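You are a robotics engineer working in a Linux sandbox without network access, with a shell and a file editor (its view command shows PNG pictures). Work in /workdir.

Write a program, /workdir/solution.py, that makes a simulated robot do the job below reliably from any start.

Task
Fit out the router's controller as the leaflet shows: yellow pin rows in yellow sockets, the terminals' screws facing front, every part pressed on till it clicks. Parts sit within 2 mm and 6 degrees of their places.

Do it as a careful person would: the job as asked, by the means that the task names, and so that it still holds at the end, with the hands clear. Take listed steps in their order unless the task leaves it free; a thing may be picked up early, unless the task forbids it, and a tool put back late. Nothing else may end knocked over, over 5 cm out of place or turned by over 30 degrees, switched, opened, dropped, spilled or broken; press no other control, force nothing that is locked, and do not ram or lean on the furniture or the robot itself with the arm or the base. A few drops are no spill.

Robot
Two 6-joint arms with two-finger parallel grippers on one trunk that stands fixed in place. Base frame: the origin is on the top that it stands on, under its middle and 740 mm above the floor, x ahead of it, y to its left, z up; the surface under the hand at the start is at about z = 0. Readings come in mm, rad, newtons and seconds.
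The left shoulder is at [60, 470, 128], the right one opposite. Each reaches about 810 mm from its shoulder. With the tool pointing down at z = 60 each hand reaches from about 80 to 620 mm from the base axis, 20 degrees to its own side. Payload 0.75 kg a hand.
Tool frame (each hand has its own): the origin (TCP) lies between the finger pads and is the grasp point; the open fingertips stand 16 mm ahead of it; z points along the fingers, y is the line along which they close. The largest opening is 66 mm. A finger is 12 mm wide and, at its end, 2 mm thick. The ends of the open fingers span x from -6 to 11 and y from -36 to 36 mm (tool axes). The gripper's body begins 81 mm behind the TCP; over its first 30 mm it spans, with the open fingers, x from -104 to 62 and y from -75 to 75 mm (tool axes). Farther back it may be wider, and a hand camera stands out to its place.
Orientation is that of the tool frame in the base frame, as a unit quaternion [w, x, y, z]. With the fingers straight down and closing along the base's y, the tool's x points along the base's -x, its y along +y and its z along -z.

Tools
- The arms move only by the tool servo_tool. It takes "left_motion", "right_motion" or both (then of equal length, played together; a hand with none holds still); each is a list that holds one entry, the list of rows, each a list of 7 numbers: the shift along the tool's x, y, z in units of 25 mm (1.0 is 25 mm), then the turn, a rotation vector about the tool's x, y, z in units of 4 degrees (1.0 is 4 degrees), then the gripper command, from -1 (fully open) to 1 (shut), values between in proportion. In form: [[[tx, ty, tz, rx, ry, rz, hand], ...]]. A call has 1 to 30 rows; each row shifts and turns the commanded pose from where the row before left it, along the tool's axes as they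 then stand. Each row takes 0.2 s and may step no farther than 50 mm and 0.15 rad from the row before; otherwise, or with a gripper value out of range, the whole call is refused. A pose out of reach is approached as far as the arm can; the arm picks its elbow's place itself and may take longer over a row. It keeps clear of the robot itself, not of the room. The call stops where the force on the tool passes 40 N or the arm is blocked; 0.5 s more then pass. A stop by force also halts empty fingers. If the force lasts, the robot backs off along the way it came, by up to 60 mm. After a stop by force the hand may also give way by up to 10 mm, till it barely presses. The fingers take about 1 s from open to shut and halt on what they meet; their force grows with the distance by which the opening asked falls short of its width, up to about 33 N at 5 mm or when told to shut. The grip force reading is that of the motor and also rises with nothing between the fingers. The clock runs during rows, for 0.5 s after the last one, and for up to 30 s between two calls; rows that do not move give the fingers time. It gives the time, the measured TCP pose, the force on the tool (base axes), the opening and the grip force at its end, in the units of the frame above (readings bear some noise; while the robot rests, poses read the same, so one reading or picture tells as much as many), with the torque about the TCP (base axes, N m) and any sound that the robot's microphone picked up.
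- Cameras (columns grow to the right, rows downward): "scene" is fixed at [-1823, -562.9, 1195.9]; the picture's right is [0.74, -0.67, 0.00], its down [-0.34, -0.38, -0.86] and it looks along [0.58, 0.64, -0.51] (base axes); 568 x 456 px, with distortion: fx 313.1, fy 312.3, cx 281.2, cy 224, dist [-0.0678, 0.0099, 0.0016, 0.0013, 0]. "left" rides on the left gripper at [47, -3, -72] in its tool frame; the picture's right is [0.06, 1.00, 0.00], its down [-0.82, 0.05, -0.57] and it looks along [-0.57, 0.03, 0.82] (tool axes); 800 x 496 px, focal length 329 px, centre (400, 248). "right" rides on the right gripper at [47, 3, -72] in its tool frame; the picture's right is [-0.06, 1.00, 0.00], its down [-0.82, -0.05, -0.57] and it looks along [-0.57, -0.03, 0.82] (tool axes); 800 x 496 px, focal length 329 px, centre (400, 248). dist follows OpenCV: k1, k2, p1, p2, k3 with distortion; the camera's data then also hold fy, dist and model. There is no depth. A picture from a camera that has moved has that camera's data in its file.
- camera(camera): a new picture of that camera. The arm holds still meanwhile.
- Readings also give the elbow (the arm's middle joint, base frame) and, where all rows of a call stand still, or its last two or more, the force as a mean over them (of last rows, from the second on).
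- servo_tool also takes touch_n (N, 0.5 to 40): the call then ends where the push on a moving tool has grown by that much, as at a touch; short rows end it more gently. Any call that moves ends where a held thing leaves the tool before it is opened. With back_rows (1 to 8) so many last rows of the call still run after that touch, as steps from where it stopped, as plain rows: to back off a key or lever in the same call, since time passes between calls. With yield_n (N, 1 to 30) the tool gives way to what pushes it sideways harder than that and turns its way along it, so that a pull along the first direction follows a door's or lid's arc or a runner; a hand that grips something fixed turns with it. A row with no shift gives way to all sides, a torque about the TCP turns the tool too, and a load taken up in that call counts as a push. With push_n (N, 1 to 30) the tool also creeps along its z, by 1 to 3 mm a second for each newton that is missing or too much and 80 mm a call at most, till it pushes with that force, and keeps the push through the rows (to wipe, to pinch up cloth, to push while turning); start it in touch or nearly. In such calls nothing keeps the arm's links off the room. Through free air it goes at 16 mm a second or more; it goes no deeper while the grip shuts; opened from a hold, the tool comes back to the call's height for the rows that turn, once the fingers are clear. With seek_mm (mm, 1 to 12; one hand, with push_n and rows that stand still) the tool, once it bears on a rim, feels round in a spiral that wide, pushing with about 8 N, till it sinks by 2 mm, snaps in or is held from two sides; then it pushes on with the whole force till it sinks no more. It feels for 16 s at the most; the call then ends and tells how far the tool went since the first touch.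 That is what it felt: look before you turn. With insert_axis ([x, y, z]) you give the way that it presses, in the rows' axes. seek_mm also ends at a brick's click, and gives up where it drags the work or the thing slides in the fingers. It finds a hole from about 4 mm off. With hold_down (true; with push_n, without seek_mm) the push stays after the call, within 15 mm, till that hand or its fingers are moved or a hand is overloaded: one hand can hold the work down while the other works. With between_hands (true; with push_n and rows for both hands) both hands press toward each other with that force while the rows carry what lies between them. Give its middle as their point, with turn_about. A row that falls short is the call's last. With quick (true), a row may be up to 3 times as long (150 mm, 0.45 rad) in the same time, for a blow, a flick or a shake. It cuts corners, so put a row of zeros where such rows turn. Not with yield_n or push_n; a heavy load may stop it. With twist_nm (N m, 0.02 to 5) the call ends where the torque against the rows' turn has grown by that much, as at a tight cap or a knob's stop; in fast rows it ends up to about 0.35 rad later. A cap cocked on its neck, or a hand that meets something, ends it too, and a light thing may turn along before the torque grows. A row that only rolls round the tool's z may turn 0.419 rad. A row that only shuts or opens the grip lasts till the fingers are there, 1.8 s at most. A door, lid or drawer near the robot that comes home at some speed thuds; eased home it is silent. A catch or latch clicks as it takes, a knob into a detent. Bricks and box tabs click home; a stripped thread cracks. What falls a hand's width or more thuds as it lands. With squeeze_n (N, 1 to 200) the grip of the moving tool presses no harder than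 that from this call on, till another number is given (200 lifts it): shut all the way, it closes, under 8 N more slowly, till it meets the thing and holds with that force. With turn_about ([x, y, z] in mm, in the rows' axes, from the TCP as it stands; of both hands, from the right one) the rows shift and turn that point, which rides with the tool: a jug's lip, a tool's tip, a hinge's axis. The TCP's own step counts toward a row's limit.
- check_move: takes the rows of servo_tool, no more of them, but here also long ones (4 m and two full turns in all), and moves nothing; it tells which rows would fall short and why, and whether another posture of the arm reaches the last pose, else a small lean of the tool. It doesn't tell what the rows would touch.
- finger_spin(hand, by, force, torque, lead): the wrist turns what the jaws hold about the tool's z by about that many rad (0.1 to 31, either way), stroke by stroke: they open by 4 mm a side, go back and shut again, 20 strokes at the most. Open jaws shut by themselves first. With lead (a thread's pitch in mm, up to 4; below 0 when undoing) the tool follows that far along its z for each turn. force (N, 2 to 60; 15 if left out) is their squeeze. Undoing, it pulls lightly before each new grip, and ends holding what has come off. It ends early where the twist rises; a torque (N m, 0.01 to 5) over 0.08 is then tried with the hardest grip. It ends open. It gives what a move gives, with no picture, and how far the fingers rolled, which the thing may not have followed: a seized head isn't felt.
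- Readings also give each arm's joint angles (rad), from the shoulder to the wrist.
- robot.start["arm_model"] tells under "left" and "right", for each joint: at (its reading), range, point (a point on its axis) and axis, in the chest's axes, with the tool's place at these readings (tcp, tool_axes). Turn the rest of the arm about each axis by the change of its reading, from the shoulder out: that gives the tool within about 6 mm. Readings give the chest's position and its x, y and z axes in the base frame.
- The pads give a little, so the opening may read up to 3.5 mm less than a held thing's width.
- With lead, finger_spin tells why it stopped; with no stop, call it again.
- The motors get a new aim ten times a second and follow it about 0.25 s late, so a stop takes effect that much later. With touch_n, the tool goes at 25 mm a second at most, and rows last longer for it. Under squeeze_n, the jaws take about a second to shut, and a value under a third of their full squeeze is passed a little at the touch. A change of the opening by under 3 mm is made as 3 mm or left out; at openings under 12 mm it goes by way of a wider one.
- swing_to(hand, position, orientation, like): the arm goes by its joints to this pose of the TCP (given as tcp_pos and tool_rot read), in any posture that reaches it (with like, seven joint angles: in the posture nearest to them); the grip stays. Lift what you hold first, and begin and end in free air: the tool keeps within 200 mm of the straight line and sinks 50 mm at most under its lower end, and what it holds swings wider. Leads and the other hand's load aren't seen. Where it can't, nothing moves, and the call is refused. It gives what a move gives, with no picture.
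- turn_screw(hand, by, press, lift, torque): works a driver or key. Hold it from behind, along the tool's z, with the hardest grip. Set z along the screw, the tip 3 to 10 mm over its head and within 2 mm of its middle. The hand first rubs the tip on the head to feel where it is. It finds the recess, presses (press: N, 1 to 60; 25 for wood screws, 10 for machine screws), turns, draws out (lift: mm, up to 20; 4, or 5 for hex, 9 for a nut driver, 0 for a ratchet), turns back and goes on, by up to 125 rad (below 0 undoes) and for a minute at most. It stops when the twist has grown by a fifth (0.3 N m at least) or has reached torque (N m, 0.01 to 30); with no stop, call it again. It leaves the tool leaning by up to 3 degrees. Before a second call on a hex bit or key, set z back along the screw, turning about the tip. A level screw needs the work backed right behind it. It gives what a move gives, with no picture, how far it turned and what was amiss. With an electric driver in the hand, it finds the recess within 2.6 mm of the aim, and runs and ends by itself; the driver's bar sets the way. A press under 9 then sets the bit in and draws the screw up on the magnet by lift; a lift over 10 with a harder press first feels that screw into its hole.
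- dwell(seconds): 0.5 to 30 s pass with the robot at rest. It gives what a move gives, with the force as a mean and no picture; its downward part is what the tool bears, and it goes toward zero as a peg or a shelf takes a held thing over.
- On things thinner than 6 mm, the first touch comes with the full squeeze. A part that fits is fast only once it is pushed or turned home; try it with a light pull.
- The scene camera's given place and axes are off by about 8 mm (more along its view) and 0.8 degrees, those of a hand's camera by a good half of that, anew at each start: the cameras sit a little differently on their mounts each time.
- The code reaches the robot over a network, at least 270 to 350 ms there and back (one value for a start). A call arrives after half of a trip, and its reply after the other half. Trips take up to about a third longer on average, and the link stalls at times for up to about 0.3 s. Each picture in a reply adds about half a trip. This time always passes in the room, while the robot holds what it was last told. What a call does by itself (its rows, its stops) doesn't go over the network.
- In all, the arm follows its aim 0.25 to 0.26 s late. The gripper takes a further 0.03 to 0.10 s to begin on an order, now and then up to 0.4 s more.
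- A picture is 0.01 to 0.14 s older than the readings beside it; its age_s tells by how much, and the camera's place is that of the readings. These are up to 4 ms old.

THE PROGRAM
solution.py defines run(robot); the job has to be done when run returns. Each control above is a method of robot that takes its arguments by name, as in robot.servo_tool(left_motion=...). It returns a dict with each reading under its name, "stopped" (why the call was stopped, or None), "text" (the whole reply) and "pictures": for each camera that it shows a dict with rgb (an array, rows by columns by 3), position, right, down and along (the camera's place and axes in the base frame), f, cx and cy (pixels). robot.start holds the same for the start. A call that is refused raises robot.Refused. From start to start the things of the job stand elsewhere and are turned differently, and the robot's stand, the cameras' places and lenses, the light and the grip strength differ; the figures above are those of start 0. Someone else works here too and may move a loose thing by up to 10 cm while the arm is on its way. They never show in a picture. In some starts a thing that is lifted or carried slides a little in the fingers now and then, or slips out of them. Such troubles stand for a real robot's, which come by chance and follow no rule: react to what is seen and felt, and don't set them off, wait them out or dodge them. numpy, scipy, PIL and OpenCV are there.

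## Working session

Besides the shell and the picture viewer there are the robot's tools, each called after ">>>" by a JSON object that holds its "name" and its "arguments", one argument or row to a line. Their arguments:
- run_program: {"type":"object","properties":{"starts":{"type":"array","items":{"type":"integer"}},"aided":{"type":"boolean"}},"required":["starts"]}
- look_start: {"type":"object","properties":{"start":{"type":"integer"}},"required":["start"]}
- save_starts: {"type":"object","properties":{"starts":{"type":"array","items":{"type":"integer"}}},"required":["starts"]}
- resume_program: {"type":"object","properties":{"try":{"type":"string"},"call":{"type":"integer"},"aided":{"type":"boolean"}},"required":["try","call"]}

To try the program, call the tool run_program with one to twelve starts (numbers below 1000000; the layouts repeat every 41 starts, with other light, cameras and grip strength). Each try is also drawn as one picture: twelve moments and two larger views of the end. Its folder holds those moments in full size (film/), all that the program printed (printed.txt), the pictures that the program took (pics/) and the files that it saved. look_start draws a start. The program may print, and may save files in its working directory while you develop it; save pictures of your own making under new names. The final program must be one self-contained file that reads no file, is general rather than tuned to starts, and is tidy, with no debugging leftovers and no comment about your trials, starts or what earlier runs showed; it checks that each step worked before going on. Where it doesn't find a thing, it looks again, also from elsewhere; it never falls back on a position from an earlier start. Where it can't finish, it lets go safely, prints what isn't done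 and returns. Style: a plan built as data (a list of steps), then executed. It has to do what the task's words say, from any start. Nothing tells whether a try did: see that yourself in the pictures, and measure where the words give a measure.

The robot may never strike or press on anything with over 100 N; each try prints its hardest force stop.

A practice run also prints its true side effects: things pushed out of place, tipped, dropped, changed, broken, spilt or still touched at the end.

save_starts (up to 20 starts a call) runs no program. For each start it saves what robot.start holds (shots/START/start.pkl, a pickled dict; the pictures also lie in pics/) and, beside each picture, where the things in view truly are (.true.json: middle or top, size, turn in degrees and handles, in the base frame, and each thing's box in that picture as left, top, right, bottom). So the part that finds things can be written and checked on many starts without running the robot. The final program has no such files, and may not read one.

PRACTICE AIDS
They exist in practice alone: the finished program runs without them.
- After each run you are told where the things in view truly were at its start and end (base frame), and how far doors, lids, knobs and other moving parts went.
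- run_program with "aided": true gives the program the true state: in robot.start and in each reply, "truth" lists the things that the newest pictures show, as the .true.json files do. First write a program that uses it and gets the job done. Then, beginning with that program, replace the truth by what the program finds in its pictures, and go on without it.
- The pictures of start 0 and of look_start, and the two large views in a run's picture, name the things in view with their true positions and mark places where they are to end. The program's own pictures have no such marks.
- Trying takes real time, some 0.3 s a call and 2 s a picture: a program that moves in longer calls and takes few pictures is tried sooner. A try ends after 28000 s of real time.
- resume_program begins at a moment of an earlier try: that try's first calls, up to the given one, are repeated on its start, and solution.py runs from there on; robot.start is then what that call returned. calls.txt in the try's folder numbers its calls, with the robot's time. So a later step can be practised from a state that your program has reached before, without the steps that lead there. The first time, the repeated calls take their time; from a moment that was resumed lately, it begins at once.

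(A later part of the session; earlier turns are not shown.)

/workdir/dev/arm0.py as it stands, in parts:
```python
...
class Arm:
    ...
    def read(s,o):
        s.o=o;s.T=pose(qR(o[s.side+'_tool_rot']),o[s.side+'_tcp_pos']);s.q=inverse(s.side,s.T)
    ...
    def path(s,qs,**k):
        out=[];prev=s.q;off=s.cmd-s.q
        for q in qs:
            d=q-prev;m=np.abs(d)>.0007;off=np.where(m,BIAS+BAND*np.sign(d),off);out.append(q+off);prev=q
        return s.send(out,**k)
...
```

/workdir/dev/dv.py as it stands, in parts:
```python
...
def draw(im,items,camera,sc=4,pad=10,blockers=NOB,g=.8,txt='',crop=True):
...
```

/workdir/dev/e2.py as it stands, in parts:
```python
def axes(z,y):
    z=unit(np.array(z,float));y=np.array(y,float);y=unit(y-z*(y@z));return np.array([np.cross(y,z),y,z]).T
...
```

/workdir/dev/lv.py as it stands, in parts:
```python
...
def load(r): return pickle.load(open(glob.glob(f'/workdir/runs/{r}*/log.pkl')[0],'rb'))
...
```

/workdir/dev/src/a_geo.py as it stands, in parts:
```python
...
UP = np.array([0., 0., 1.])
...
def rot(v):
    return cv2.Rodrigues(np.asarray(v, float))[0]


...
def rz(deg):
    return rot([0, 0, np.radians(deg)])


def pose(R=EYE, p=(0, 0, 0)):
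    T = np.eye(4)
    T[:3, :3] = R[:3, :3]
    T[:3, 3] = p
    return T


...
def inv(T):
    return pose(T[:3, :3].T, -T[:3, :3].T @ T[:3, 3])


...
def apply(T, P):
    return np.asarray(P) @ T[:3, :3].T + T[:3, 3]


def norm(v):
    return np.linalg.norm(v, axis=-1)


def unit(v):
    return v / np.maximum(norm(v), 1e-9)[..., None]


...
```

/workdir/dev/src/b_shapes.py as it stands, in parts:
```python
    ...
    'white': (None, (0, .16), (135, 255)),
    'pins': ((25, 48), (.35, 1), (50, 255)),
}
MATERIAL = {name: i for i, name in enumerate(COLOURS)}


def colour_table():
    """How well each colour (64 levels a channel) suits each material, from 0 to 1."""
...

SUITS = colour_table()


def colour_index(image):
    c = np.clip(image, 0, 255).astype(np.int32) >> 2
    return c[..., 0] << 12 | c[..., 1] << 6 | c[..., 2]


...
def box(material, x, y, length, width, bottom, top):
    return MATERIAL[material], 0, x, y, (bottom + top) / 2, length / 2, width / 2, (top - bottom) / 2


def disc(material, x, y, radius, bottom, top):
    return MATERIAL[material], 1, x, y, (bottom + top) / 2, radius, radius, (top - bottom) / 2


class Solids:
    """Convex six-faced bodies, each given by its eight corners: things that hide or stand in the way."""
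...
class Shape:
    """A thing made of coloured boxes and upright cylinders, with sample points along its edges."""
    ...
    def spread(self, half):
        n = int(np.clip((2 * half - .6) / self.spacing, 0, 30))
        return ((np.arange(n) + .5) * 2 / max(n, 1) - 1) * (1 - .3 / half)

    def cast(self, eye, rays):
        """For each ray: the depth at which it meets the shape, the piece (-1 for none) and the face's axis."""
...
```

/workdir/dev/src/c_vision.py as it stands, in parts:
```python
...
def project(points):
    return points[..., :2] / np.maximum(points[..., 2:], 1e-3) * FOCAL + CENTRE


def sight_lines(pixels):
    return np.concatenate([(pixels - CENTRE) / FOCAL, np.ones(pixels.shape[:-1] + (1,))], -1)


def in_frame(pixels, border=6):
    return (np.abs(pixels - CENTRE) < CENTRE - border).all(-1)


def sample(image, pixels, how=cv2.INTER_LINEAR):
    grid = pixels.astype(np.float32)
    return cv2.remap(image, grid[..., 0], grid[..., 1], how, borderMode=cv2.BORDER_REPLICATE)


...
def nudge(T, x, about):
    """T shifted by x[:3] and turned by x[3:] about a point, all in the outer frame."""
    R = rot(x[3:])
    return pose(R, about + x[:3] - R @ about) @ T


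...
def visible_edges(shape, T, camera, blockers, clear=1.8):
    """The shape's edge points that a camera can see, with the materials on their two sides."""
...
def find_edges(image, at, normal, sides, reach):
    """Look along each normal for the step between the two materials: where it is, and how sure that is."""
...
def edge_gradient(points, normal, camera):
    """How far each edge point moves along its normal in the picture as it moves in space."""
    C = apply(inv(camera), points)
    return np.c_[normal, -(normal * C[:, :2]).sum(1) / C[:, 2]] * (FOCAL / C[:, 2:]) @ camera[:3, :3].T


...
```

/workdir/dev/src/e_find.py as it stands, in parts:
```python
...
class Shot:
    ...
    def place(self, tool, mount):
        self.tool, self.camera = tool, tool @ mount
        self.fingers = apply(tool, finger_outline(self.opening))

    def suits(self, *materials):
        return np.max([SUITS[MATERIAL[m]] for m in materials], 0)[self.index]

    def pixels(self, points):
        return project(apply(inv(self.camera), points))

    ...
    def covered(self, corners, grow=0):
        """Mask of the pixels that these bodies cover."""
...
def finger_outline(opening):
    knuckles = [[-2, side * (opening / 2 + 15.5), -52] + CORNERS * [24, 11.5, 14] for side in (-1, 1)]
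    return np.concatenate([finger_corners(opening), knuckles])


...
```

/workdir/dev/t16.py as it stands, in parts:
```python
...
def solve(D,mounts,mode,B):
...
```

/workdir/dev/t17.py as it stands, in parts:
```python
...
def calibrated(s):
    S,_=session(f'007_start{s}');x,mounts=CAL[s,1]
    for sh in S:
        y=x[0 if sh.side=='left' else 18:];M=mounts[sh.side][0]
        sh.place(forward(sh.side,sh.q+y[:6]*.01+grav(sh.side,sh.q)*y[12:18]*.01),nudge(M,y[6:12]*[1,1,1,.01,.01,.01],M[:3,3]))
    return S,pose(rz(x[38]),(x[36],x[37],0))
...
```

View /tmp/v/p_a.png

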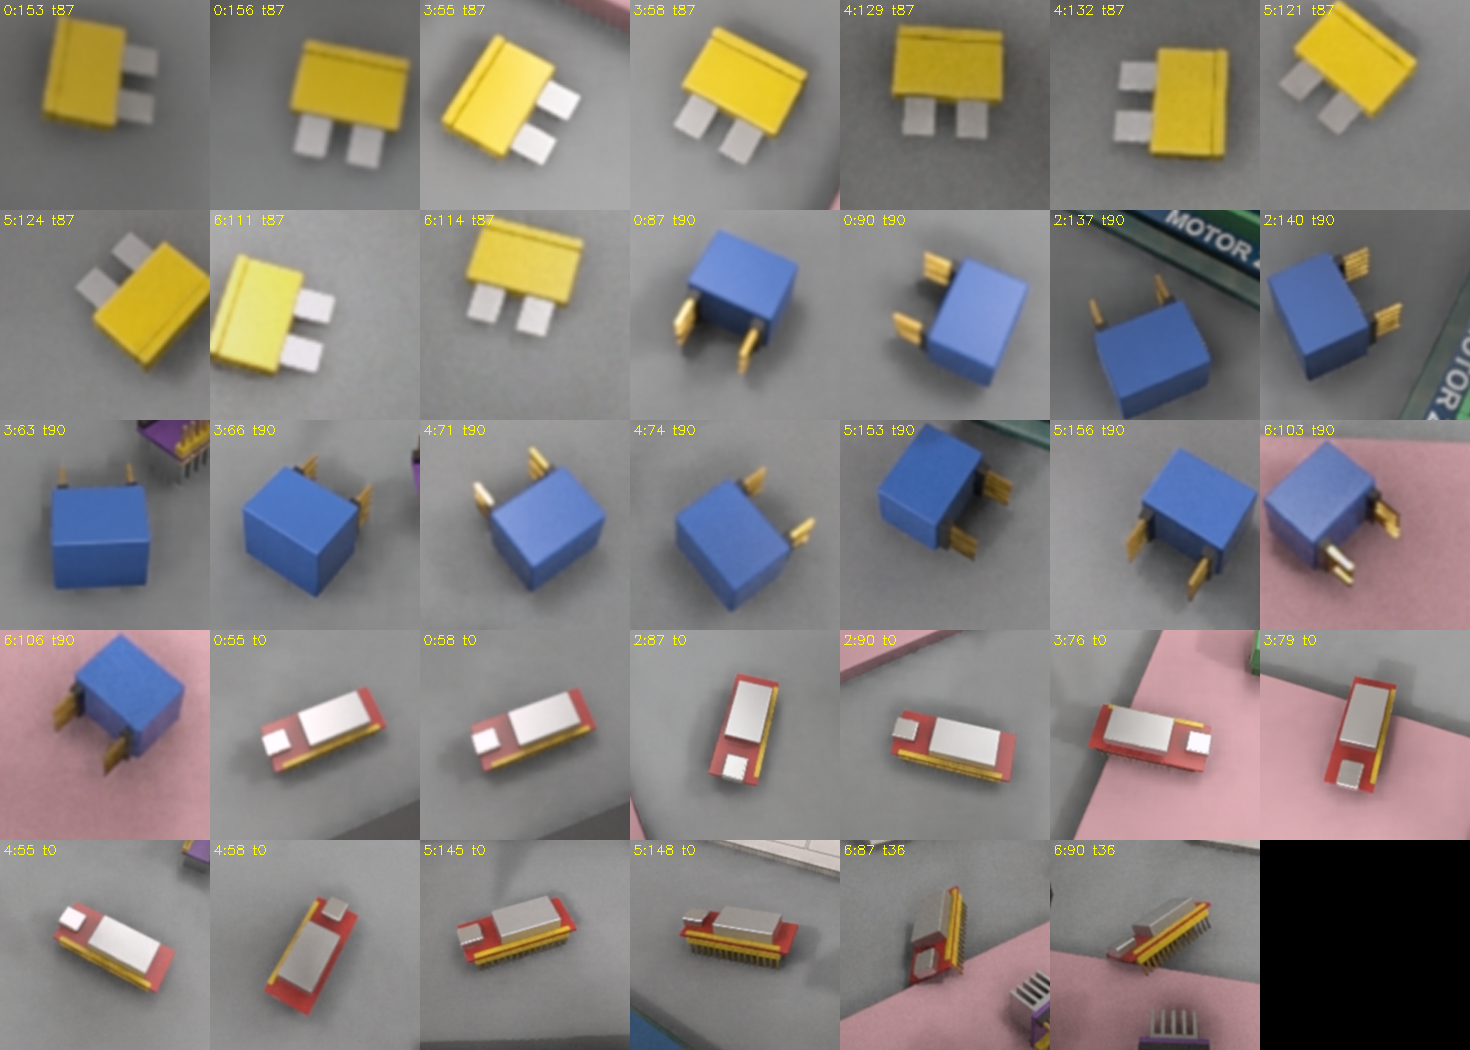

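View /tmp/v/p_driver.png

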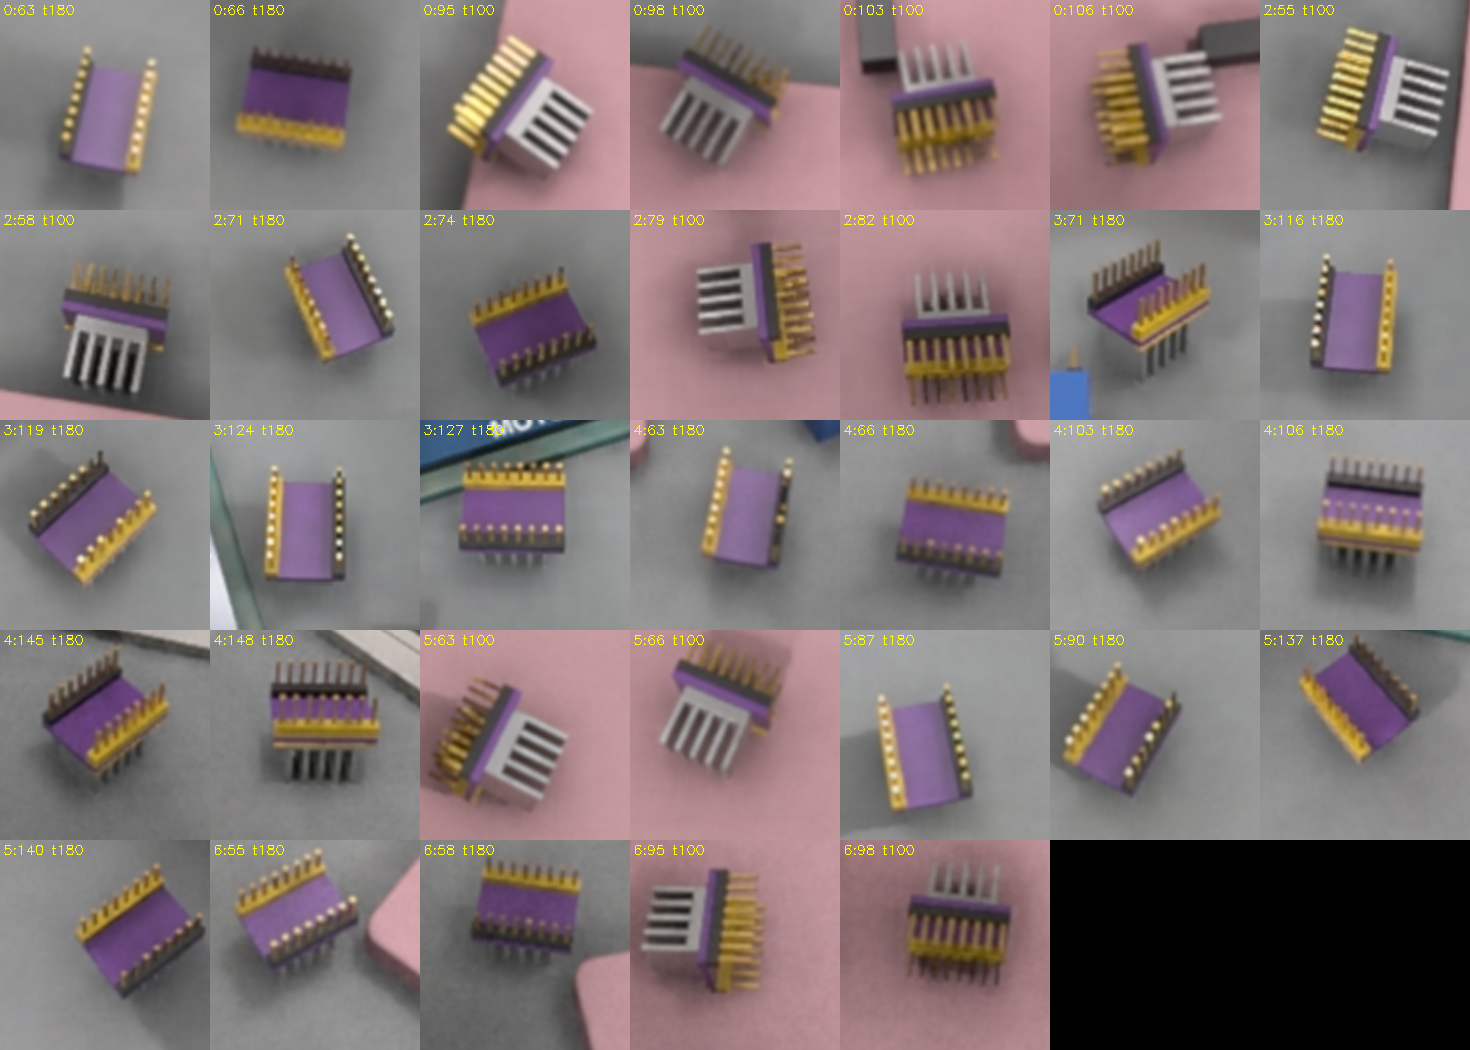

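View /tmp/v/p_terminal.png

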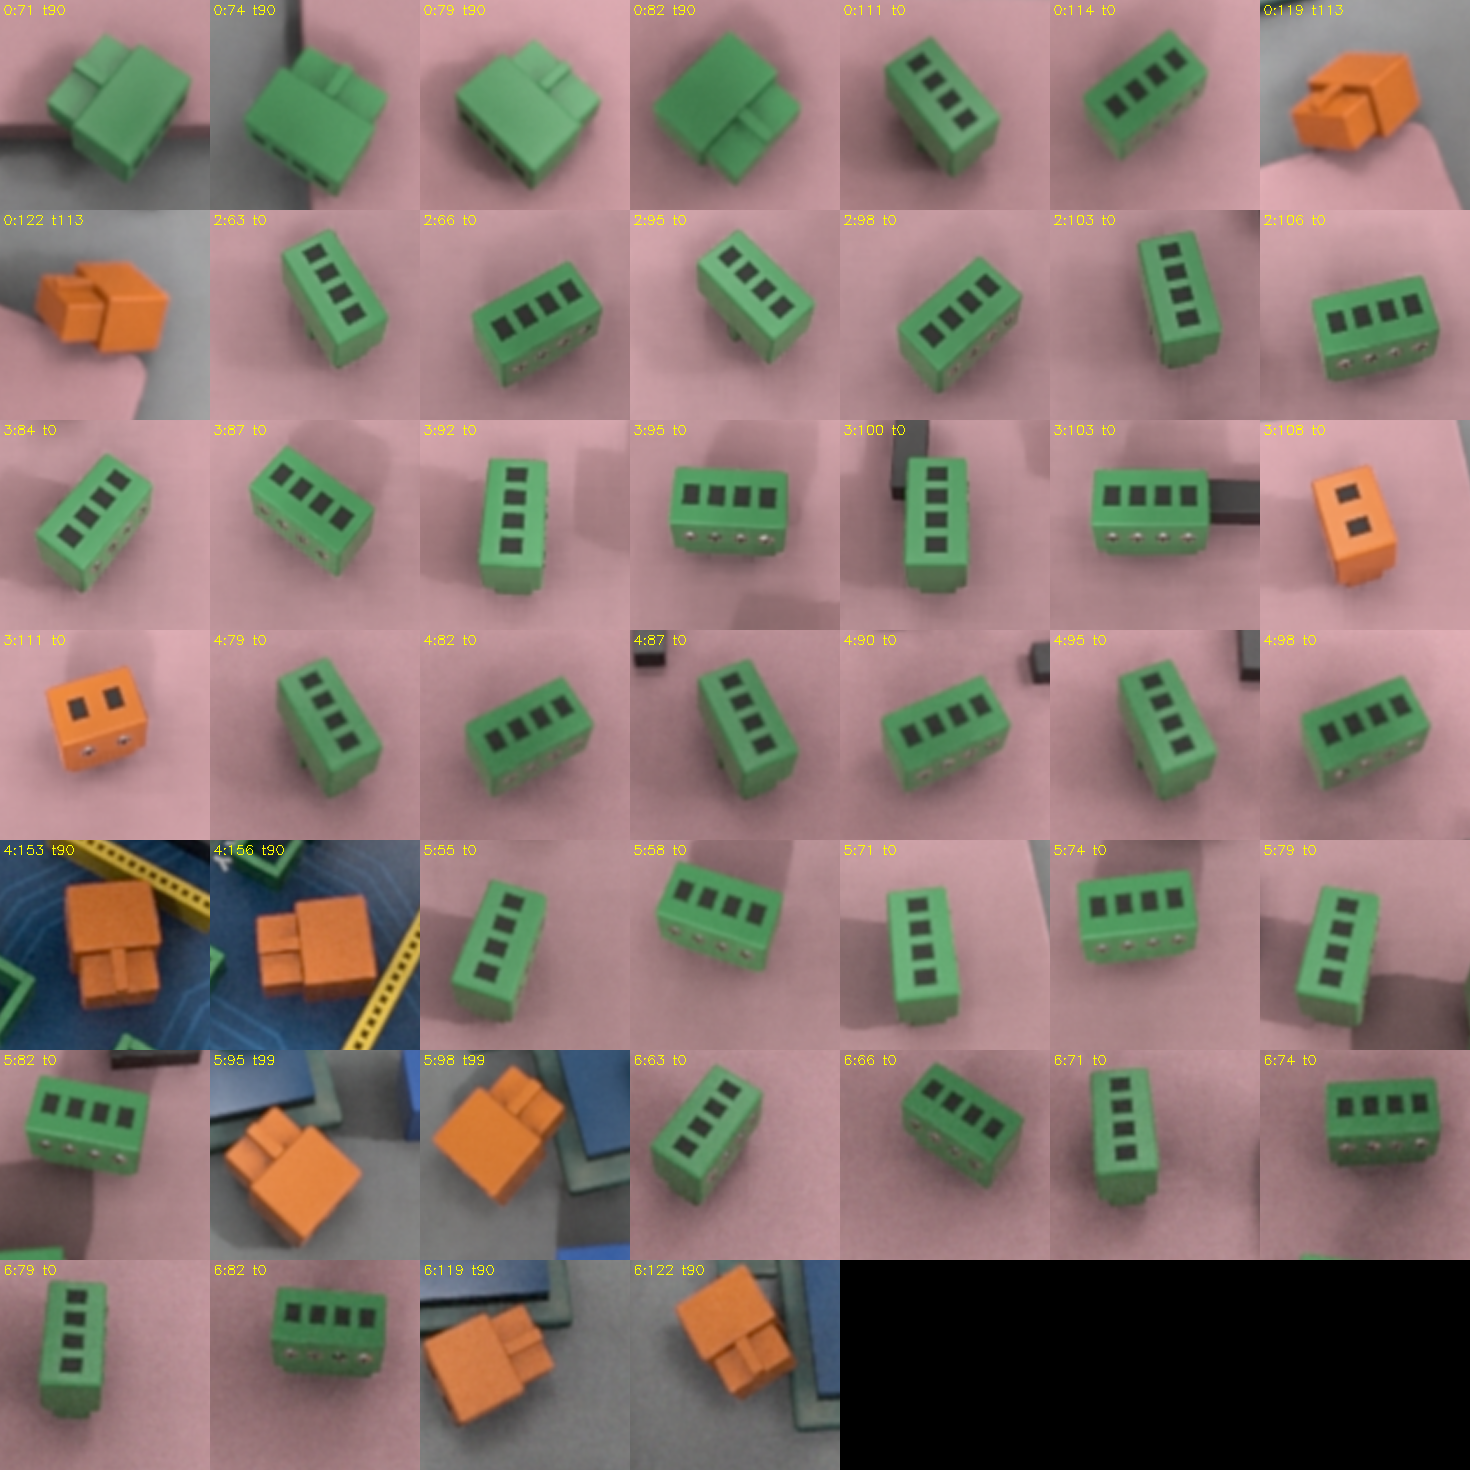

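View /tmp/v/p_b.png

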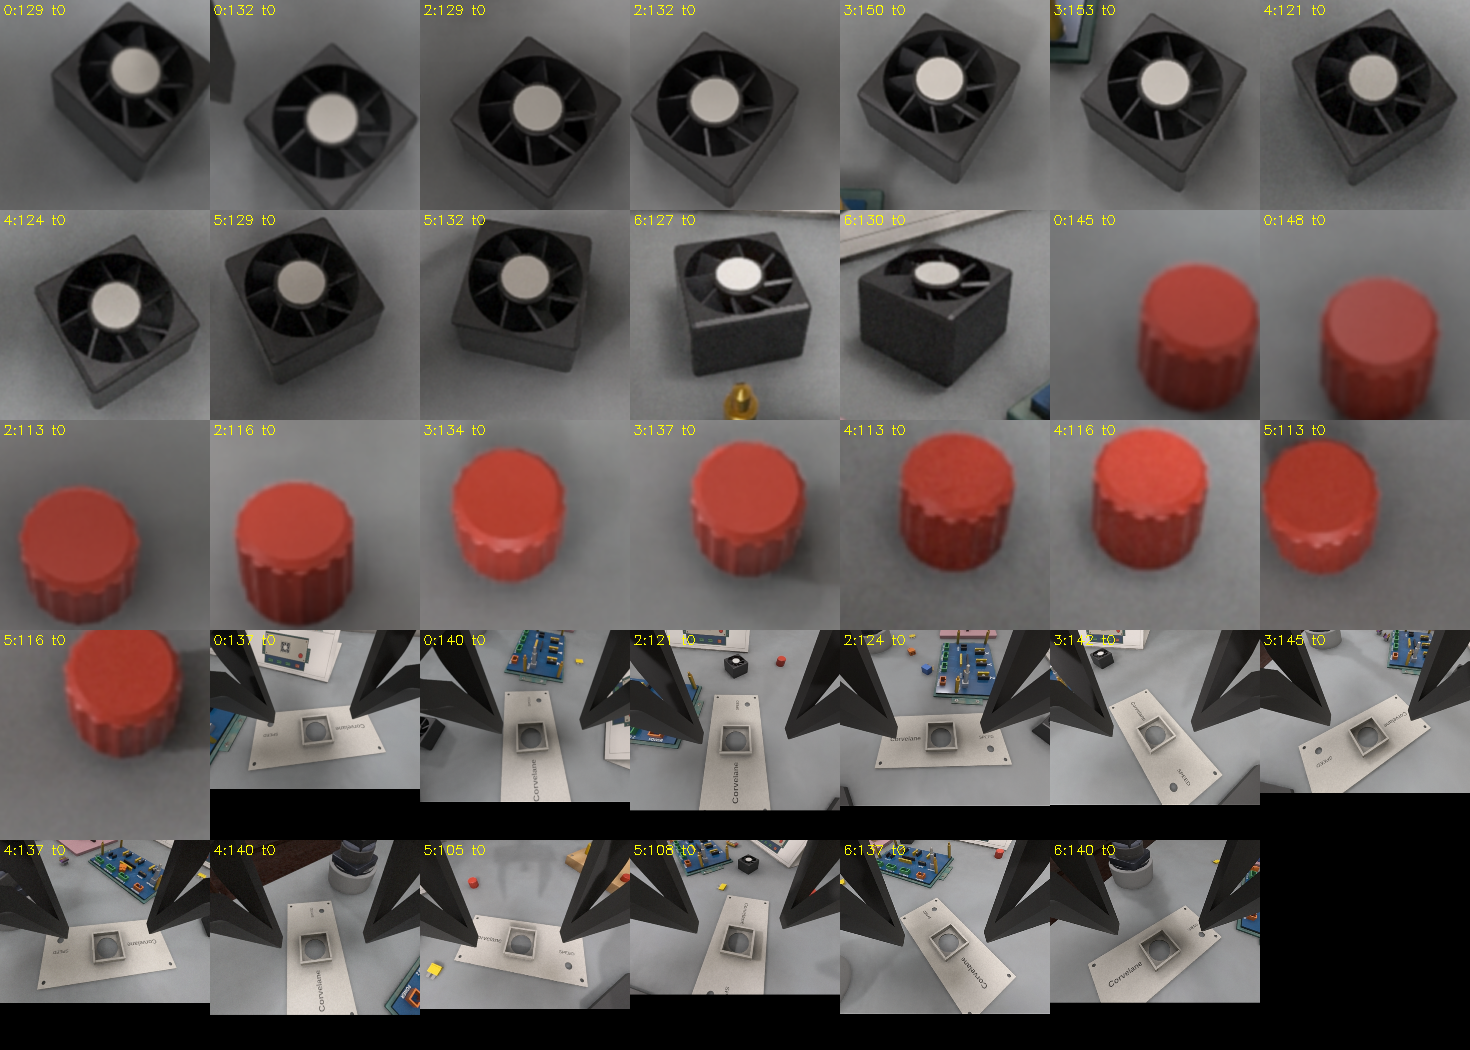

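```bash
cd /workdir/dev; cat > pm2.py <<'E'
PP=dict(
 driver=dict(z1=6,z2=8.5,z3=10.1,z4=13,z5=22,L=20.3,W=15.2,hw=2.5,hl=20.3,sx=13.6,sy=13.6,fw=1.2,g=6.35,st=.3,sw=1.),
 module=dict(z1=6,z2=8.5,z3=10.1,z5=16,L=44.5,W=18,hw=2.5,hl=38.1,cy0=-19,cy1=4.5,cw=13,uy0=14,uy1=22,uw=7.5,uz=13.5,g=7.62,sw=1.8,sx=7.8,st=.3),
 relay=dict(z1=6,z2=8.5,z5=24,L=19.6,W=15.5,hw=2.5,hl=12.7,g=7.62),
 motor=dict(z1=8,z5=22,L=23,W=11.6,fl=20,fw=8,kw=3,kx=5.5,bx=0,hx=0,hw=4.3,hl=3.4,sz=15,sr=1.3,pitch=5.08),
 power=dict(z1=8,z5=22,L=17,W=11.6,fl=14,fw=8,kw=3,kx=5.5,bx=0,hx=0,hw=4.3,hl=3.4,sz=15,sr=1.3,pitch=7.62),
 fuse=dict(z1=6.5,z2=17,z5=19,L=19,W=4,lw=5,ll=19,bw=5.2,by=4.6,bt=.7),
 fan=dict(W=40,z5=28,hr=7.6),
 knob=dict(r=9.7,z5=18),
 cover=dict(L=196,W=88,z1=2.5,z5=15,co=45.5,ci=40.5,r=17,hx=37,hy=91,hr=2.5,sx=-21,sy=-74,sr=4.5,cx=0,cy=0))
def ns(p): return type('o',(),p)
def driver(p):
    g=ns(p);P=[box('purple',0,0,g.L,g.W,g.z2,g.z3),box('metal',0,0,g.sx,g.sy,g.z3,g.z4),box('black',0,0,g.sx-1,g.sy-.2,g.z4,g.z5-.1),box('yellow',0,g.W/2-g.sw/2,g.hl,g.sw,g.z3,g.z3+g.st)]
    P+=[box('metal',i*(g.sx-g.fw)/4,0,g.fw,g.sy,g.z4,g.z5) for i in range(-2,3)]
    for s,c in ((1,'yellow'),(-1,'black')): P+=[box(c,0,s*g.g,g.hl,g.hw,g.z1,g.z2),box('pins',0,s*g.g,18.6,.8,0,g.z1)]
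    return P
def module(p):
    g=ns(p);P=[box('red',0,0,g.W,g.L,g.z2,g.z3),box('metal',0,(g.cy0+g.cy1)/2,g.cw,g.cy1-g.cy0,g.z3,g.z5),box('metal',0,(g.uy0+g.uy1)/2,g.uw,g.uy1-g.uy0,g.z3,g.uz),box('yellow',-g.sx,0,g.sw,g.hl,g.z3,g.z3+g.st)]
    for s,c in ((-1,'yellow'),(1,'black')): P+=[box(c,s*g.g,0,g.hw,g.hl,g.z1,g.z2),box('pins',s*g.g,0,.8,36.4,0,g.z1)]
    return P
def relay(p):
    g=ns(p);P=[box('blue',0,0,g.W,g.L,g.z2,g.z5)]
    for s in (1,-1): P+=[box('black',0,s*g.g,g.hl,g.hw,g.z1,g.z2),box('pins',0,s*g.g,11,.8,0,g.z1)]
    return P
def term(m,n):
    def f(p):
        g=ns(p);P=[box(m,g.bx,0,g.W,g.L,g.z1,g.z5),box(m,0,0,g.fw,g.fl,0,g.z1),box(m,g.kx/2,0,g.kx,g.kw,0,g.z1)]
        for i in range(n):
            y=(i-(n-1)/2)*g.pitch;P+=[box('black',g.hx,y,g.hw,g.hl,g.z5-.1,g.z5+.05),box('screw',g.bx-g.W/2,y,.3,2*g.sr,g.sz-g.sr,g.sz+g.sr)]
        return P
    return f
def fuse(p):
    g=ns(p);return [box('yellow',0,0,g.W,g.L,g.z1,g.z2),box('yellow',0,0,g.lw,g.ll,g.z2,g.z5)]+[box('metal',0,s*g.by,g.bt,g.bw,0,g.z1) for s in (-1,1)]
def fan(p):
    g=ns(p);return [box('black',0,0,g.W,g.W,0,g.z5),disc('white',0,0,g.hr,g.z5-.1,g.z5+.1)]
def knob(p):
    g=ns(p);return [disc('red',0,0,g.r,0,g.z5)]
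def cover(p):
    g=ns(p);P=[box('white',0,0,g.W,g.L,0,g.z1),disc('hole',g.cx,g.cy,g.r,g.z1-.1,g.z1+.05),disc('hole',g.sx,g.sy,g.sr,g.z1-.1,g.z1+.05)]
    w=(g.co-g.ci)/2;c=(g.co+g.ci)/4
    for s in (-1,1): P+=[box('white',g.cx+s*c,g.cy,w,g.co,g.z1,g.z5),box('white',g.cx,g.cy+s*c,g.co,w,g.z1,g.z5)]+[disc('hole',s*g.hx,t*g.hy,g.hr,g.z1-.1,g.z1+.05) for t in (-1,1)]
    return P
MK=dict(driver=driver,module=module,relay=relay,motor=term('green',4),power=term('orange',2),fuse=fuse,fan=fan,knob=knob,cover=cover)
SP=dict(driver=1.2,module=1.5,relay=1.2,motor=1.2,power=1.2,fuse=1.2,fan=2,knob=1.2,cover=3)
NAME={'stepper driver':'driver','processor module':'module','relay':'relay','motor terminal':'motor','power terminal':'power','fuse':'fuse','fan':'fan','speed knob':'knob','cover':'cover'}
E
python3 - <<'E'
import re
p='/workdir/dev/src/b_shapes.py';s=open(p).read()
s=s.replace("""    'pins': ((25, 48), (.35, 1), (50, 255)),
""","""    'pins': ((25, 48), (.35, 1), (50, 255)),
    'screw': (None, (0, .33), (25, 255)),
    'hole': (None, (0, 1), (0, 135)),
""")
open(p,'w').write(s)
E
cat > t18.py <<'E'
from t17 import *
from pm2 import *
import pm2
pm2.box=box;pm2.disc=disc
# coarse search prototype
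def resting(step=15,leans=True):
    downs=[np.array(d,float)-1 for d in np.ndindex(3,3,3) if d!=(1,1,1)]
    Rs=[]
    for d in downs:
        if not leans and np.abs(d).sum()>1: continue
        d=unit(d);a=unit(np.cross(d,[.3,.5,.81]));R=np.array([a,np.cross(-d,a),-d])
        Rs+=[rz(t)@R for t in range(0,360,step)]
    return np.array(Rs)
def merit(shot):
    ground=shot.suits('table','mat','board')
    return ground
def search(shape,shot,centre,turns,span,cells=12,keep=6):
    eye=shot.camera[:3,3];d=norm(centre-eye);z=(centre-eye)/d;x=unit(np.cross(shot.camera[:3,1],z));axes=np.array([x,np.cross(z,x),z])
    pitch=shape.radius/cells;m=int(span/pitch)+1
    def rays(n):
        g=np.arange(-n,n+1)*pitch/d;return np.dstack([*np.meshgrid(g,g),np.ones((2*n+1,2*n+1))])@axes
    at=shot.pixels(eye+rays(cells+m)*d);mats=np.unique(shape.material[:-1])
    fine=shot.pixels(eye+cv2.resize(rays(cells+m),None,fx=2,fy=2)*d);idx=colour_index(sample(shot.image,fine))
    ground=np.max([SUITS[MATERIAL[k]][idx] for k in ('table','mat','board')],0)
    maps=[cv2.resize((SUITS[k][idx]-.5*ground-.25)*(.5 if k==MATERIAL['pins'] else 1),None,fx=.5,fy=.5,interpolation=cv2.INTER_AREA) for k in mats]
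    W=np.lib.stride_tricks.sliding_window_view(np.array(maps,np.float32),(2*cells+1,)*2,axis=(1,2)).transpose(1,2,0,3,4).reshape((2*m+1)**2,-1)
    r=rays(cells).reshape(-1,3)
    lab=np.array([shape.material[shape.cast(shape.middle-d*z@R,r@R)[1]] for R in turns])
    S=(lab[:,None]==mats[:,None]).reshape(len(turns),-1).astype(np.float32)@W.T*pitch**2
    out=[]
    for i in np.argsort(-S.max(1)):
        if all(np.trace(turns[i].T@T[:3,:3])<2.75 for _,T in out):
            a,b=np.array(np.unravel_index(S[i].argmax(),(2*m+1,)*2))-m
            c=centre+(b*axes[0]+a*axes[1])*pitch;out.append((S[i].max(),pose(turns[i],c-turns[i]@shape.middle)))
            if len(out)==keep: break
    return out
def agreement(shape,T,shot):
    at=shot.pixels(apply(T,shape.points));lo=np.maximum(at.min(0),0).astype(int);hi=np.minimum(at.max(0)+1,[799,495]).astype(int)
    k=1+int((hi-lo).max()/120);px=np.stack(np.meshgrid(np.arange(lo[0],hi[0]+1,k),np.arange(lo[1],hi[1]+1,k)),-1).reshape(-1,2)
    V=inv(T)@shot.camera;depth,piece,_=shape.cast(V[:3,3],sight_lines(px)@V[:3,:3].T);ok=piece>=0;idx=shot.index[px[ok,1],px[ok,0]];mat=shape.material[piece[ok]]
    ground=np.max([SUITS[MATERIAL[k]][idx] for k in ('table','mat','board')],0)
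    return ((SUITS[mat,idx]-.5*ground-.25)*np.where(mat==MATERIAL['pins'],.5,1)).sum()*k*k
if __name__=='__main__':
    SH={k:Shape(MK[k](PP[k]),SP[k]) for k in PP};RS=resting();D={};ims={}
    for s in (0,2,3,4,5,6):
        S,B=calibrated(s)
        for sh in S:
            if sh.e['tag']!='part': continue
            t=sh.e['thing'];k=NAME[t['name']];shape=SH[k];t0=time.time()
            turns=RS if k not in('fan','knob','cover') else np.array([rz(a) for a in range(0,360,5)])
            H=search(shape,sh,np.array(t['centre']),turns,14,24 if k=='cover' else 12);t1=time.time();F=[]
            for sc,T in H:
                T2,C,q=fit(shape,T,spread(4,15 if len(turns)>100 else 3),sh.image,sh.camera,Solids(sh.fingers),(5,4,3,2,2,2));F.append((agreement(shape,T2,sh)*(1+.5*q),q,T2))
            F.sort(key=lambda f:-f[0]);a,q,T=F[0];tilt=np.degrees(np.arccos(T[2,2]))
            D.setdefault(k,[]).append(dict(s=s,i=sh.i,T=T,camera=sh.camera,image=sh.image,fingers=sh.fingers,t=t,q=q))
            ims.setdefault(k,[]).append(cv2.resize(draw(sh.image,[(shape,T)],sh.camera,None,txt=f"{s}:{sh.i} {t['tilt']}/{tilt:.0f} q{q:.2f}"),(210,210),interpolation=cv2.INTER_AREA))
        print(s,t1-t0,time.time()-t1)
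    for k,v in D.items():
        for d in v:
            at=project(apply(inv(d['camera'])@d['T'],SH[k].points));d['image']=d['image'].astype(np.float16)
        pickle.dump(v,open(f'/tmp/views_{k}.pkl','wb'))
    out('f1',ims['driver'],7);out('f2',ims['motor']+ims['power'],7);out('f3',ims['module']+ims['relay']+ims['fuse'],7);out('f4',ims['fan']+ims['knob']+ims['cover'],7)
E
time python3 t18.py
```

```text
0 0.20318937301635742 0.07909822463989258
2 0.24190235137939453 0.09883475303649902
3 0.01869797706604004 0.1018528938293457
4 0.2999386787414551 0.09828615188598633
5 0.2332470417022705 0.10885310173034668
6 0.21547532081604004 0.27133965492248535
real	1m20.455s
user	1m34.178s
sys	0m1.438s
```

View /tmp/v/f1.png

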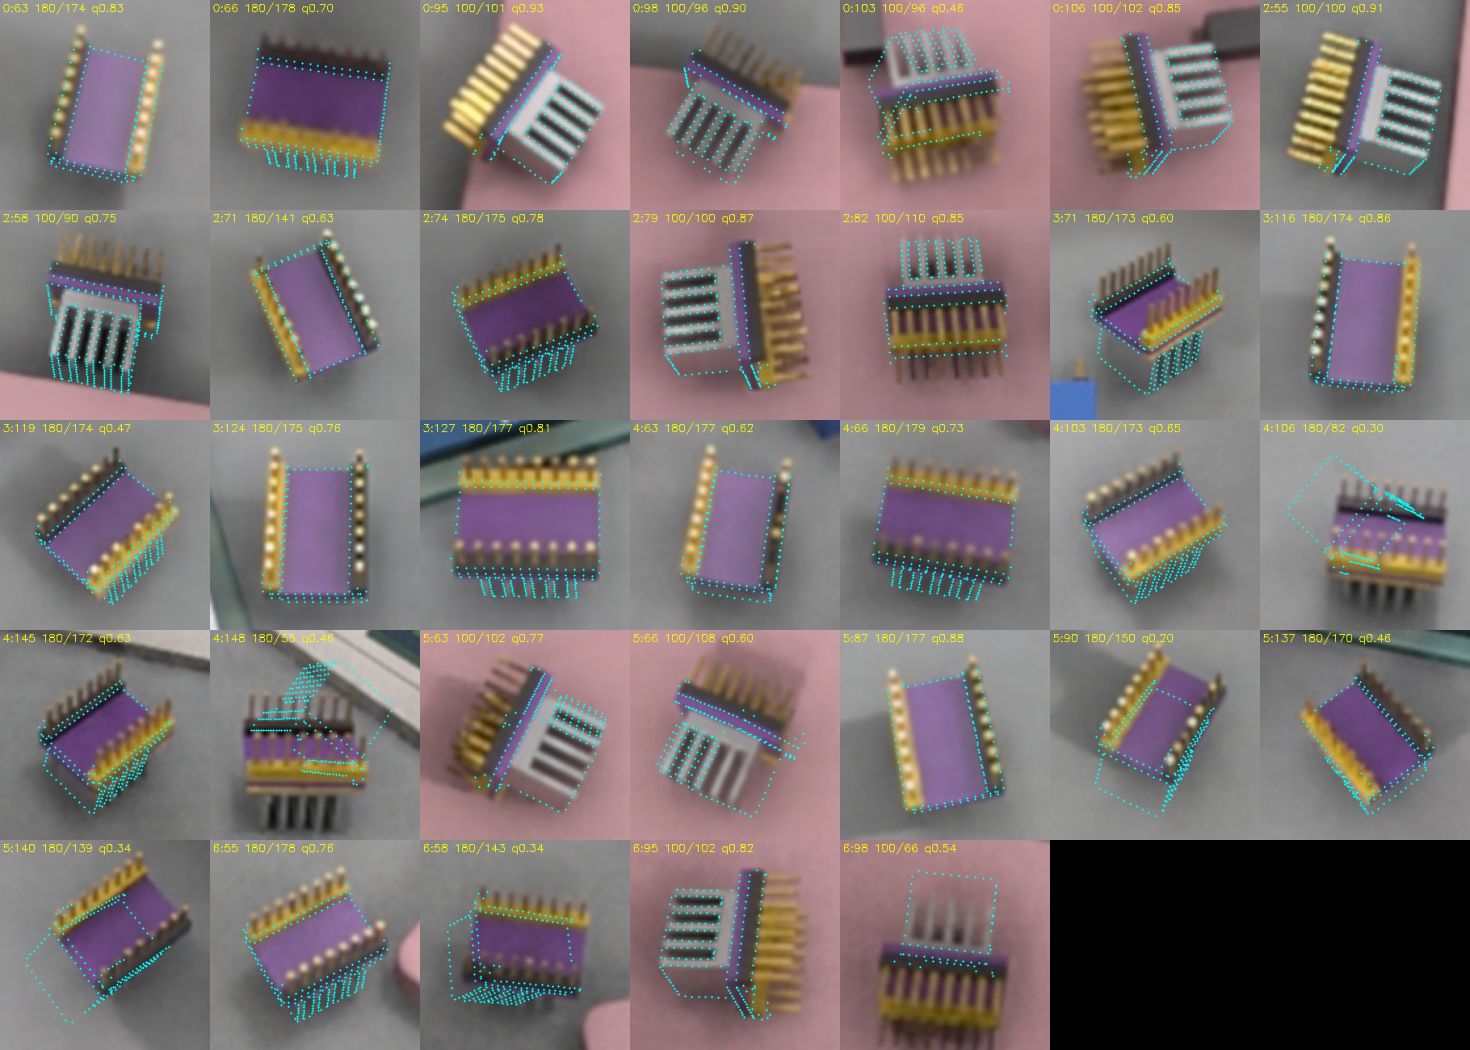

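```bash
cd /workdir/dev; python3 - <<'E'
p='/workdir/dev/src/b_shapes.py';s=open(p).read()
s=s.replace("""SUITS = colour_table()
""","""SUITS = colour_table()
GROUND = SUITS[[MATERIAL[m] for m in ('table', 'mat', 'board')]].max(0)
MERIT = SUITS - .9 * GROUND - .1
MERIT[MATERIAL['pins']] = .3 + .6 * SUITS[MATERIAL['pins']] - .55 * GROUND
""")
open(p,'w').write(s)
E
cat > src/f_search.py <<'E'


def sweep(shape, shot, centre, turns, span, cells, keep):
    """Try the shape's colours in each of the given turns around a point: the best few distinct poses."""
    eye = shot.camera[:3, 3]
    far, z = norm(centre - eye), unit(centre - eye)
    x = unit(np.cross(shot.camera[:3, 1], z))
    axes = np.array([x, np.cross(z, x), z])
    pitch = shape.radius / cells
    extra = int(span / pitch) + 1

    def rays(n):
        g = np.arange(-n, n + 1) * pitch / far
        return np.dstack([*np.meshgrid(g, g), np.ones((2 * n + 1, 2 * n + 1))]) @ axes

    at = shot.pixels(eye + far * cv2.resize(rays(cells + extra), None, fx=2, fy=2))
    index, materials = colour_index(sample(shot.image, at)), np.unique(shape.material[:-1])
    seen = in_frame(at, 0) & (sample(shot.hidden, at, cv2.INTER_NEAREST) == 0)
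    maps = np.array([cv2.resize(MERIT[m][index] * seen, None, fx=.5, fy=.5, interpolation=cv2.INTER_AREA)
                     for m in materials])
    windows = np.lib.stride_tricks.sliding_window_view(maps, (2 * cells + 1,) * 2, axis=(1, 2))
    windows = windows.transpose(1, 2, 0, 3, 4).reshape((2 * extra + 1) ** 2, -1)
    lines = rays(cells).reshape(-1, 3)
    labels = np.array([shape.material[shape.cast(shape.middle - far * z @ R, lines @ R)[1]] for R in turns])
    scores = (labels[:, None] == materials[:, None]).reshape(len(turns), -1).astype(np.float32) @ windows.T
    found = []
    for i in np.argsort(-scores.max(1)):
        if len(found) < keep and all(np.trace(turns[i].T @ T[:3, :3]) < 2.9 for T in found):
            down, across = np.array(divmod(scores[i].argmax(), 2 * extra + 1)) - extra
            found.append(pose(turns[i], centre + (across * axes[0] + down * axes[1]) * pitch - turns[i] @ shape.middle))
    return found


def agreement(shape, T, shot):
    """How well the picture's colours bear the pose out (mm2), and the area in view."""
    at = shot.pixels(apply(T, shape.points))
    low, high = np.clip([at.min(0), at.max(0) + 1], 0, [WIDTH - 1, HEIGHT - 1]).astype(int)
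    stride = 1 + int((high - low).max() / 110)
    u, v = (a.ravel() for a in np.mgrid[low[0]:high[0] + 1:stride, low[1]:high[1] + 1:stride])
    view = inv(T) @ shot.camera
    piece = shape.cast(view[:3, 3], sight_lines(np.c_[u, v]) @ view[:3, :3].T)[1]
    on = (piece >= 0) & (shot.hidden[v, u] == 0)
    return MERIT[shape.material[piece[on]], shot.index[v[on], u[on]]].sum() * stride ** 2, on.sum() * stride ** 2
E
python3 - <<'E'
p='/workdir/dev/src/e_find.py';s=open(p).read()
s=s.replace("""        self.fingers = apply(tool, finger_outline(self.opening))
""","""        self.fingers = apply(tool, finger_outline(self.opening))
        self.hidden = self.covered(self.fingers, 1).astype(np.uint8)
""")
open(p,'w').write(s)
E
cat > t18.py <<'E'
from t17 import *
from pm2 import *
import pm2,os
pm2.box=box;pm2.disc=disc
if os.path.exists('pp.pkl'): PP.update(pickle.load(open('pp.pkl','rb')))
def resting(step=15,leans=True,extra=[]):
    downs=[np.array(d,float)-1 for d in np.ndindex(3,3,3) if d!=(1,1,1)]
    Rs=[]
    for d in downs:
        if (np.abs(d).sum()>1)!=leans: continue
        d=unit(d);a=unit(np.cross(d,[.3,.5,.81]));R=np.array([a,np.cross(-d,a),-d])
        Rs+=[rz(t)@R for t in range(0,360,step)]
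    return np.array(Rs)
LOCAL=np.array([rot(np.radians(7)*(np.array(d)-2)) for d in np.ndindex(5,5,5)])
FLAT=resting(10,False);LEAN=resting(15,True);UPR=np.array([rz(a) for a in range(0,360,5)])
def locate(shape,sh,c,k):
    big=k in('fan','knob','cover');F=[]
    def add(H):
        for T in H:
            T2,C,q=fit(shape,T,spread(3,3 if big else 10),sh.image,sh.camera,Solids(sh.fingers),(4,3,2,2,2))
            lean=np.degrees(np.arccos(np.abs(T2[2,:3]).max()))
            F.append((agreement(shape,T2,sh)[0]*(1+.6*q)*(1-.15*np.clip((lean-11)/10,0,1)),q,T2))
        F.sort(key=lambda f:-f[0])
    if big: add(sweep(shape,sh,c,UPR,14,24 if k=='cover' else 12,6));return F[0]
    add(sweep(shape,sh,c,FLAT,14,12,6)+sweep(shape,sh,c,LEAN,14,12,4))
    T=F[0][2];add(sweep(shape,sh,apply(T,shape.middle),LOCAL@T[:3,:3],4,17,3))
    return F[0]
if __name__=='__main__':
    SH={k:Shape(MK[k](PP[k]),SP[k]) for k in PP};D={};ims={}
    for s in (0,2,3,4,5,6):
        S,B=calibrated(s)
        for sh in S:
            if sh.e['tag']!='part': continue
            t=sh.e['thing'];k=NAME[t['name']];shape=SH[k];t0=time.time()
            a,q,T=locate(shape,sh,np.array(t['centre']),k);tilt=np.degrees(np.arccos(T[2,2]))
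            D.setdefault(k,[]).append(dict(s=s,i=sh.i,T=T,camera=sh.camera,image=sh.image.astype(np.float16),fingers=sh.fingers,t=t,q=q,tilt=tilt))
            ims.setdefault(k,[]).append(cv2.resize(draw(sh.image,[(shape,T)],sh.camera,None,txt=f"{s}:{sh.i} {t['tilt']}/{tilt:.0f} q{q:.2f}"),(180,180),interpolation=cv2.INTER_AREA))
    for k,v in D.items():
        pickle.dump(v,open(f'/tmp/views_{k}.pkl','wb'));print(k,'q',np.mean([d['q'] for d in v]).round(2),'tilt err',np.sort([round(abs(d['tilt']-d['t']['tilt'])) for d in v])[::-1][:12])
    out('f1',ims['driver'],7);out('f2',ims['motor']+ims['power'],7);out('f3',ims['module']+ims['relay']+ims['fuse'],7);out('f4',ims['fan']+ims['knob']+ims['cover'],7)
E
time python3 t18.py
```

```text
module q 0.63 tilt err [37 21 14 14 12 10 10  6  5  2  1  1]
driver q 0.75 tilt err [47 10  9  9  9  8  8  7  7  6  6  6]
motor q 0.79 tilt err [178 177  91   8   8   7   7   7   5   5   4   4]
relay q 0.8 tilt err [4 3 2 1 1 1 0 0 0 0 0 0]
power q 0.79 tilt err [23 12  2  2  1  1  1  1  1  0]
fan q 0.76 tilt err [2 2 2 1 1 1 1 1 1 0 0 0]
cover q 0.44 tilt err [3 3 1 1 1 1 1 1 0 0 0 0]
knob q 0.69 tilt err [5 5 5 5 4 4 4 4 4 4]
fuse q 0.85 tilt err [3 3 3 2 1 1 1 1 0 0]
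real	2m12.522s
user	2m46.795s
sys	0m1.404s
```

```bash
cd /workdir/dev; cat > t19.py <<'E'
from t18 import *
import pm2
P0={k:dict(v) for k,v in pm2.PP.items()}
FIX=dict(driver=dict(z5=.2,g=.02,L=.15,W=.3,z1=.6),module=dict(z5=.2,g=.02,L=.4,W=.3,hl=.1,z1=.6),relay=dict(z5=.2,g=.02,L=.4,W=.4,z1=.6),motor=dict(z5=.2,L=.3),power=dict(z5=.2,L=.3),fuse=dict(z5=.3,L=.3),fan=dict(W=.2,z5=.4),knob=dict(z5=.3,r=.2),cover=dict(L=.2,W=.4,z5=.3,hx=.1,hy=.1))
def bundle(k,V,p,its=(3,3,2,2,2,2)):
    names=list(p);x=np.array([p[n] for n in names],float);x0=np.array([P0[k][n] for n in names]);sg=np.array([FIX[k].get(n,1.) for n in names]);n=len(x)
    mk=lambda x:np.array(MK[k](dict(zip(names,x))),float)
    for reach in its:
        rows=mk(x);shape=Shape(rows,SP[k]);dR=[(mk(x+.01*np.eye(n)[j])-rows)/.01 for j in range(n)];N=n+6*len(V);H=np.zeros((N,N));b=np.zeros(N);H[:n,:n]=np.diag(1/sg**2)*6;b[:n]=(x0-x)/sg**2*6;R=[];Q=[]
        for i,v in enumerate(V):
            T=v['T'];cam=v['camera'];P,at,nm,sides,own=visible_edges(shape,T,cam,Solids(v['fingers']));tg,sure=find_edges(v['image'].astype(np.float32),at,nm,sides,reach)
            miss=((tg-at)*nm).sum(1);W=apply(T,P);mid=apply(T,shape.middle);g=edge_gradient(W,nm,cam);u=(P-shape.centre[own])/shape.half[own]
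            J=np.zeros((len(P),N));J[:,n+6*i:n+6*i+6]=np.c_[g,np.cross(W-mid,g)]
            for j in range(n): J[:,j]=((dR[j][own,2:5]+dR[j][own,5:8]*u)@T[:3,:3].T*g).sum(1)
            w=sure/(1+(miss/(.25*reach))**2);H+=J.T@(J*w[:,None]);b+=J.T@(w*miss);R.append(miss[sure>.3]);Q.append(np.mean((sure>.3)&(abs(miss)<.8)));o=n+6*i
            H[o:o+6,o:o+6]+=np.linalg.inv(spread(5,10))
            tt=v['t']['tilt']
            if tt in(0,180):
                z=T[:3,2]*np.sign(T[2,2]);e=np.cross(z,UP);H[o+3:o+5,o+3:o+5]+=np.eye(2)*3000;b[o+3:o+5]+=e[:2]*3000
            else:
                a=unit(np.cross(UP,T[:3,2]));e=np.radians(tt)-np.arccos(T[2,2]);H[o+3:o+6,o+3:o+6]+=np.outer(a,a)*3000;b[o+3:o+6]+=a*e*3000
            H[o+2,o+2]+=.3;b[o+2]+=.3*(v['t']['centre'][2]-mid[2])
        d=np.linalg.solve(H,b);x=x+d[:n]
        for i,v in enumerate(V): v['T']=nudge(v['T'],d[n+6*i:n+6*i+6],apply(v['T'],shape.middle))
    sd=np.sqrt(np.diag(np.linalg.inv(H))[:n]);print(k,len(V),'rms',np.sqrt(np.mean(np.minimum(np.concatenate(R)**2,1))).round(2),'q',np.mean(Q).round(2),' '.join(f'{a}={b:.2f}' for a,b in zip(names,x)))
    return dict(zip(names,x.round(2)))
if __name__=='__main__':
  for k in sys.argv[1:] or PP:
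    V=[v for v in pickle.load(open(f'/tmp/views_{k}.pkl','rb')) if abs(v['tilt']-v['t']['tilt'])<13 and v['q']>.4]
    PP[k]=bundle(k,V,PP[k],(3,3,3,2,2,2,2,2));pickle.dump(V,open(f'/tmp/good_{k}.pkl','wb'))
  pickle.dump(PP,open('pp.pkl','wb'))
E
python3 t19.py
```

```text
driver 32 rms 0.38 q 0.81 z1=6.03 z2=8.55 z3=10.14 z4=13.08 z5=21.98 L=20.28 W=15.28 hw=2.58 hl=20.16 sx=14.07 sy=12.41 fw=1.26 g=6.35 st=0.30 sw=1.00
module 8 rms 0.41 q 0.77 z1=6.06 z2=8.79 z3=10.29 z5=15.94 L=44.56 W=17.95 hw=2.64 hl=38.10 cy0=-17.50 cy1=5.46 cw=13.00 uy0=13.56 uy1=21.67 uw=7.36 uz=14.21 g=7.62 sw=1.79 sx=8.04 st=0.58
relay 12 rms 0.27 q 0.92 z1=6.16 z2=9.28 z5=23.95 L=19.60 W=15.49 hw=2.36 hl=12.60 g=7.62
motor 33 rms 0.33 q 0.86 z1=8.23 z5=21.91 L=22.77 W=11.83 fl=19.85 fw=7.74 kw=2.60 kx=5.34 bx=-0.04 hx=-0.01 hw=4.22 hl=3.22 sz=15.20 sr=1.39 pitch=5.06
power 9 rms 0.37 q 0.9 z1=8.30 z5=21.94 L=16.93 W=11.79 fl=14.03 fw=7.61 kw=2.44 kx=5.64 bx=-0.14 hx=0.06 hw=4.25 hl=3.25 sz=15.00 sr=1.28 pitch=7.22
fuse 10 rms 0.32 q 0.91 z1=6.56 z2=16.96 z5=19.00 L=18.97 W=3.48 lw=4.82 ll=18.87 bw=5.31 by=4.59 bt=0.25
fan 12 rms 0.48 q 0.79 W=39.80 z5=27.62 hr=7.71
knob 10 rms 0.64 q 0.67 r=9.97 z5=17.74
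cover 5 rms 0.22 q 0.88 L=195.95 W=87.93 z1=2.88 z5=14.93 co=46.48 ci=40.86 r=16.88 hx=37.00 hy=91.01 hr=2.24 sx=-20.96 sy=-74.09 sr=5.09 cx=-0.01 cy=-0.12
```

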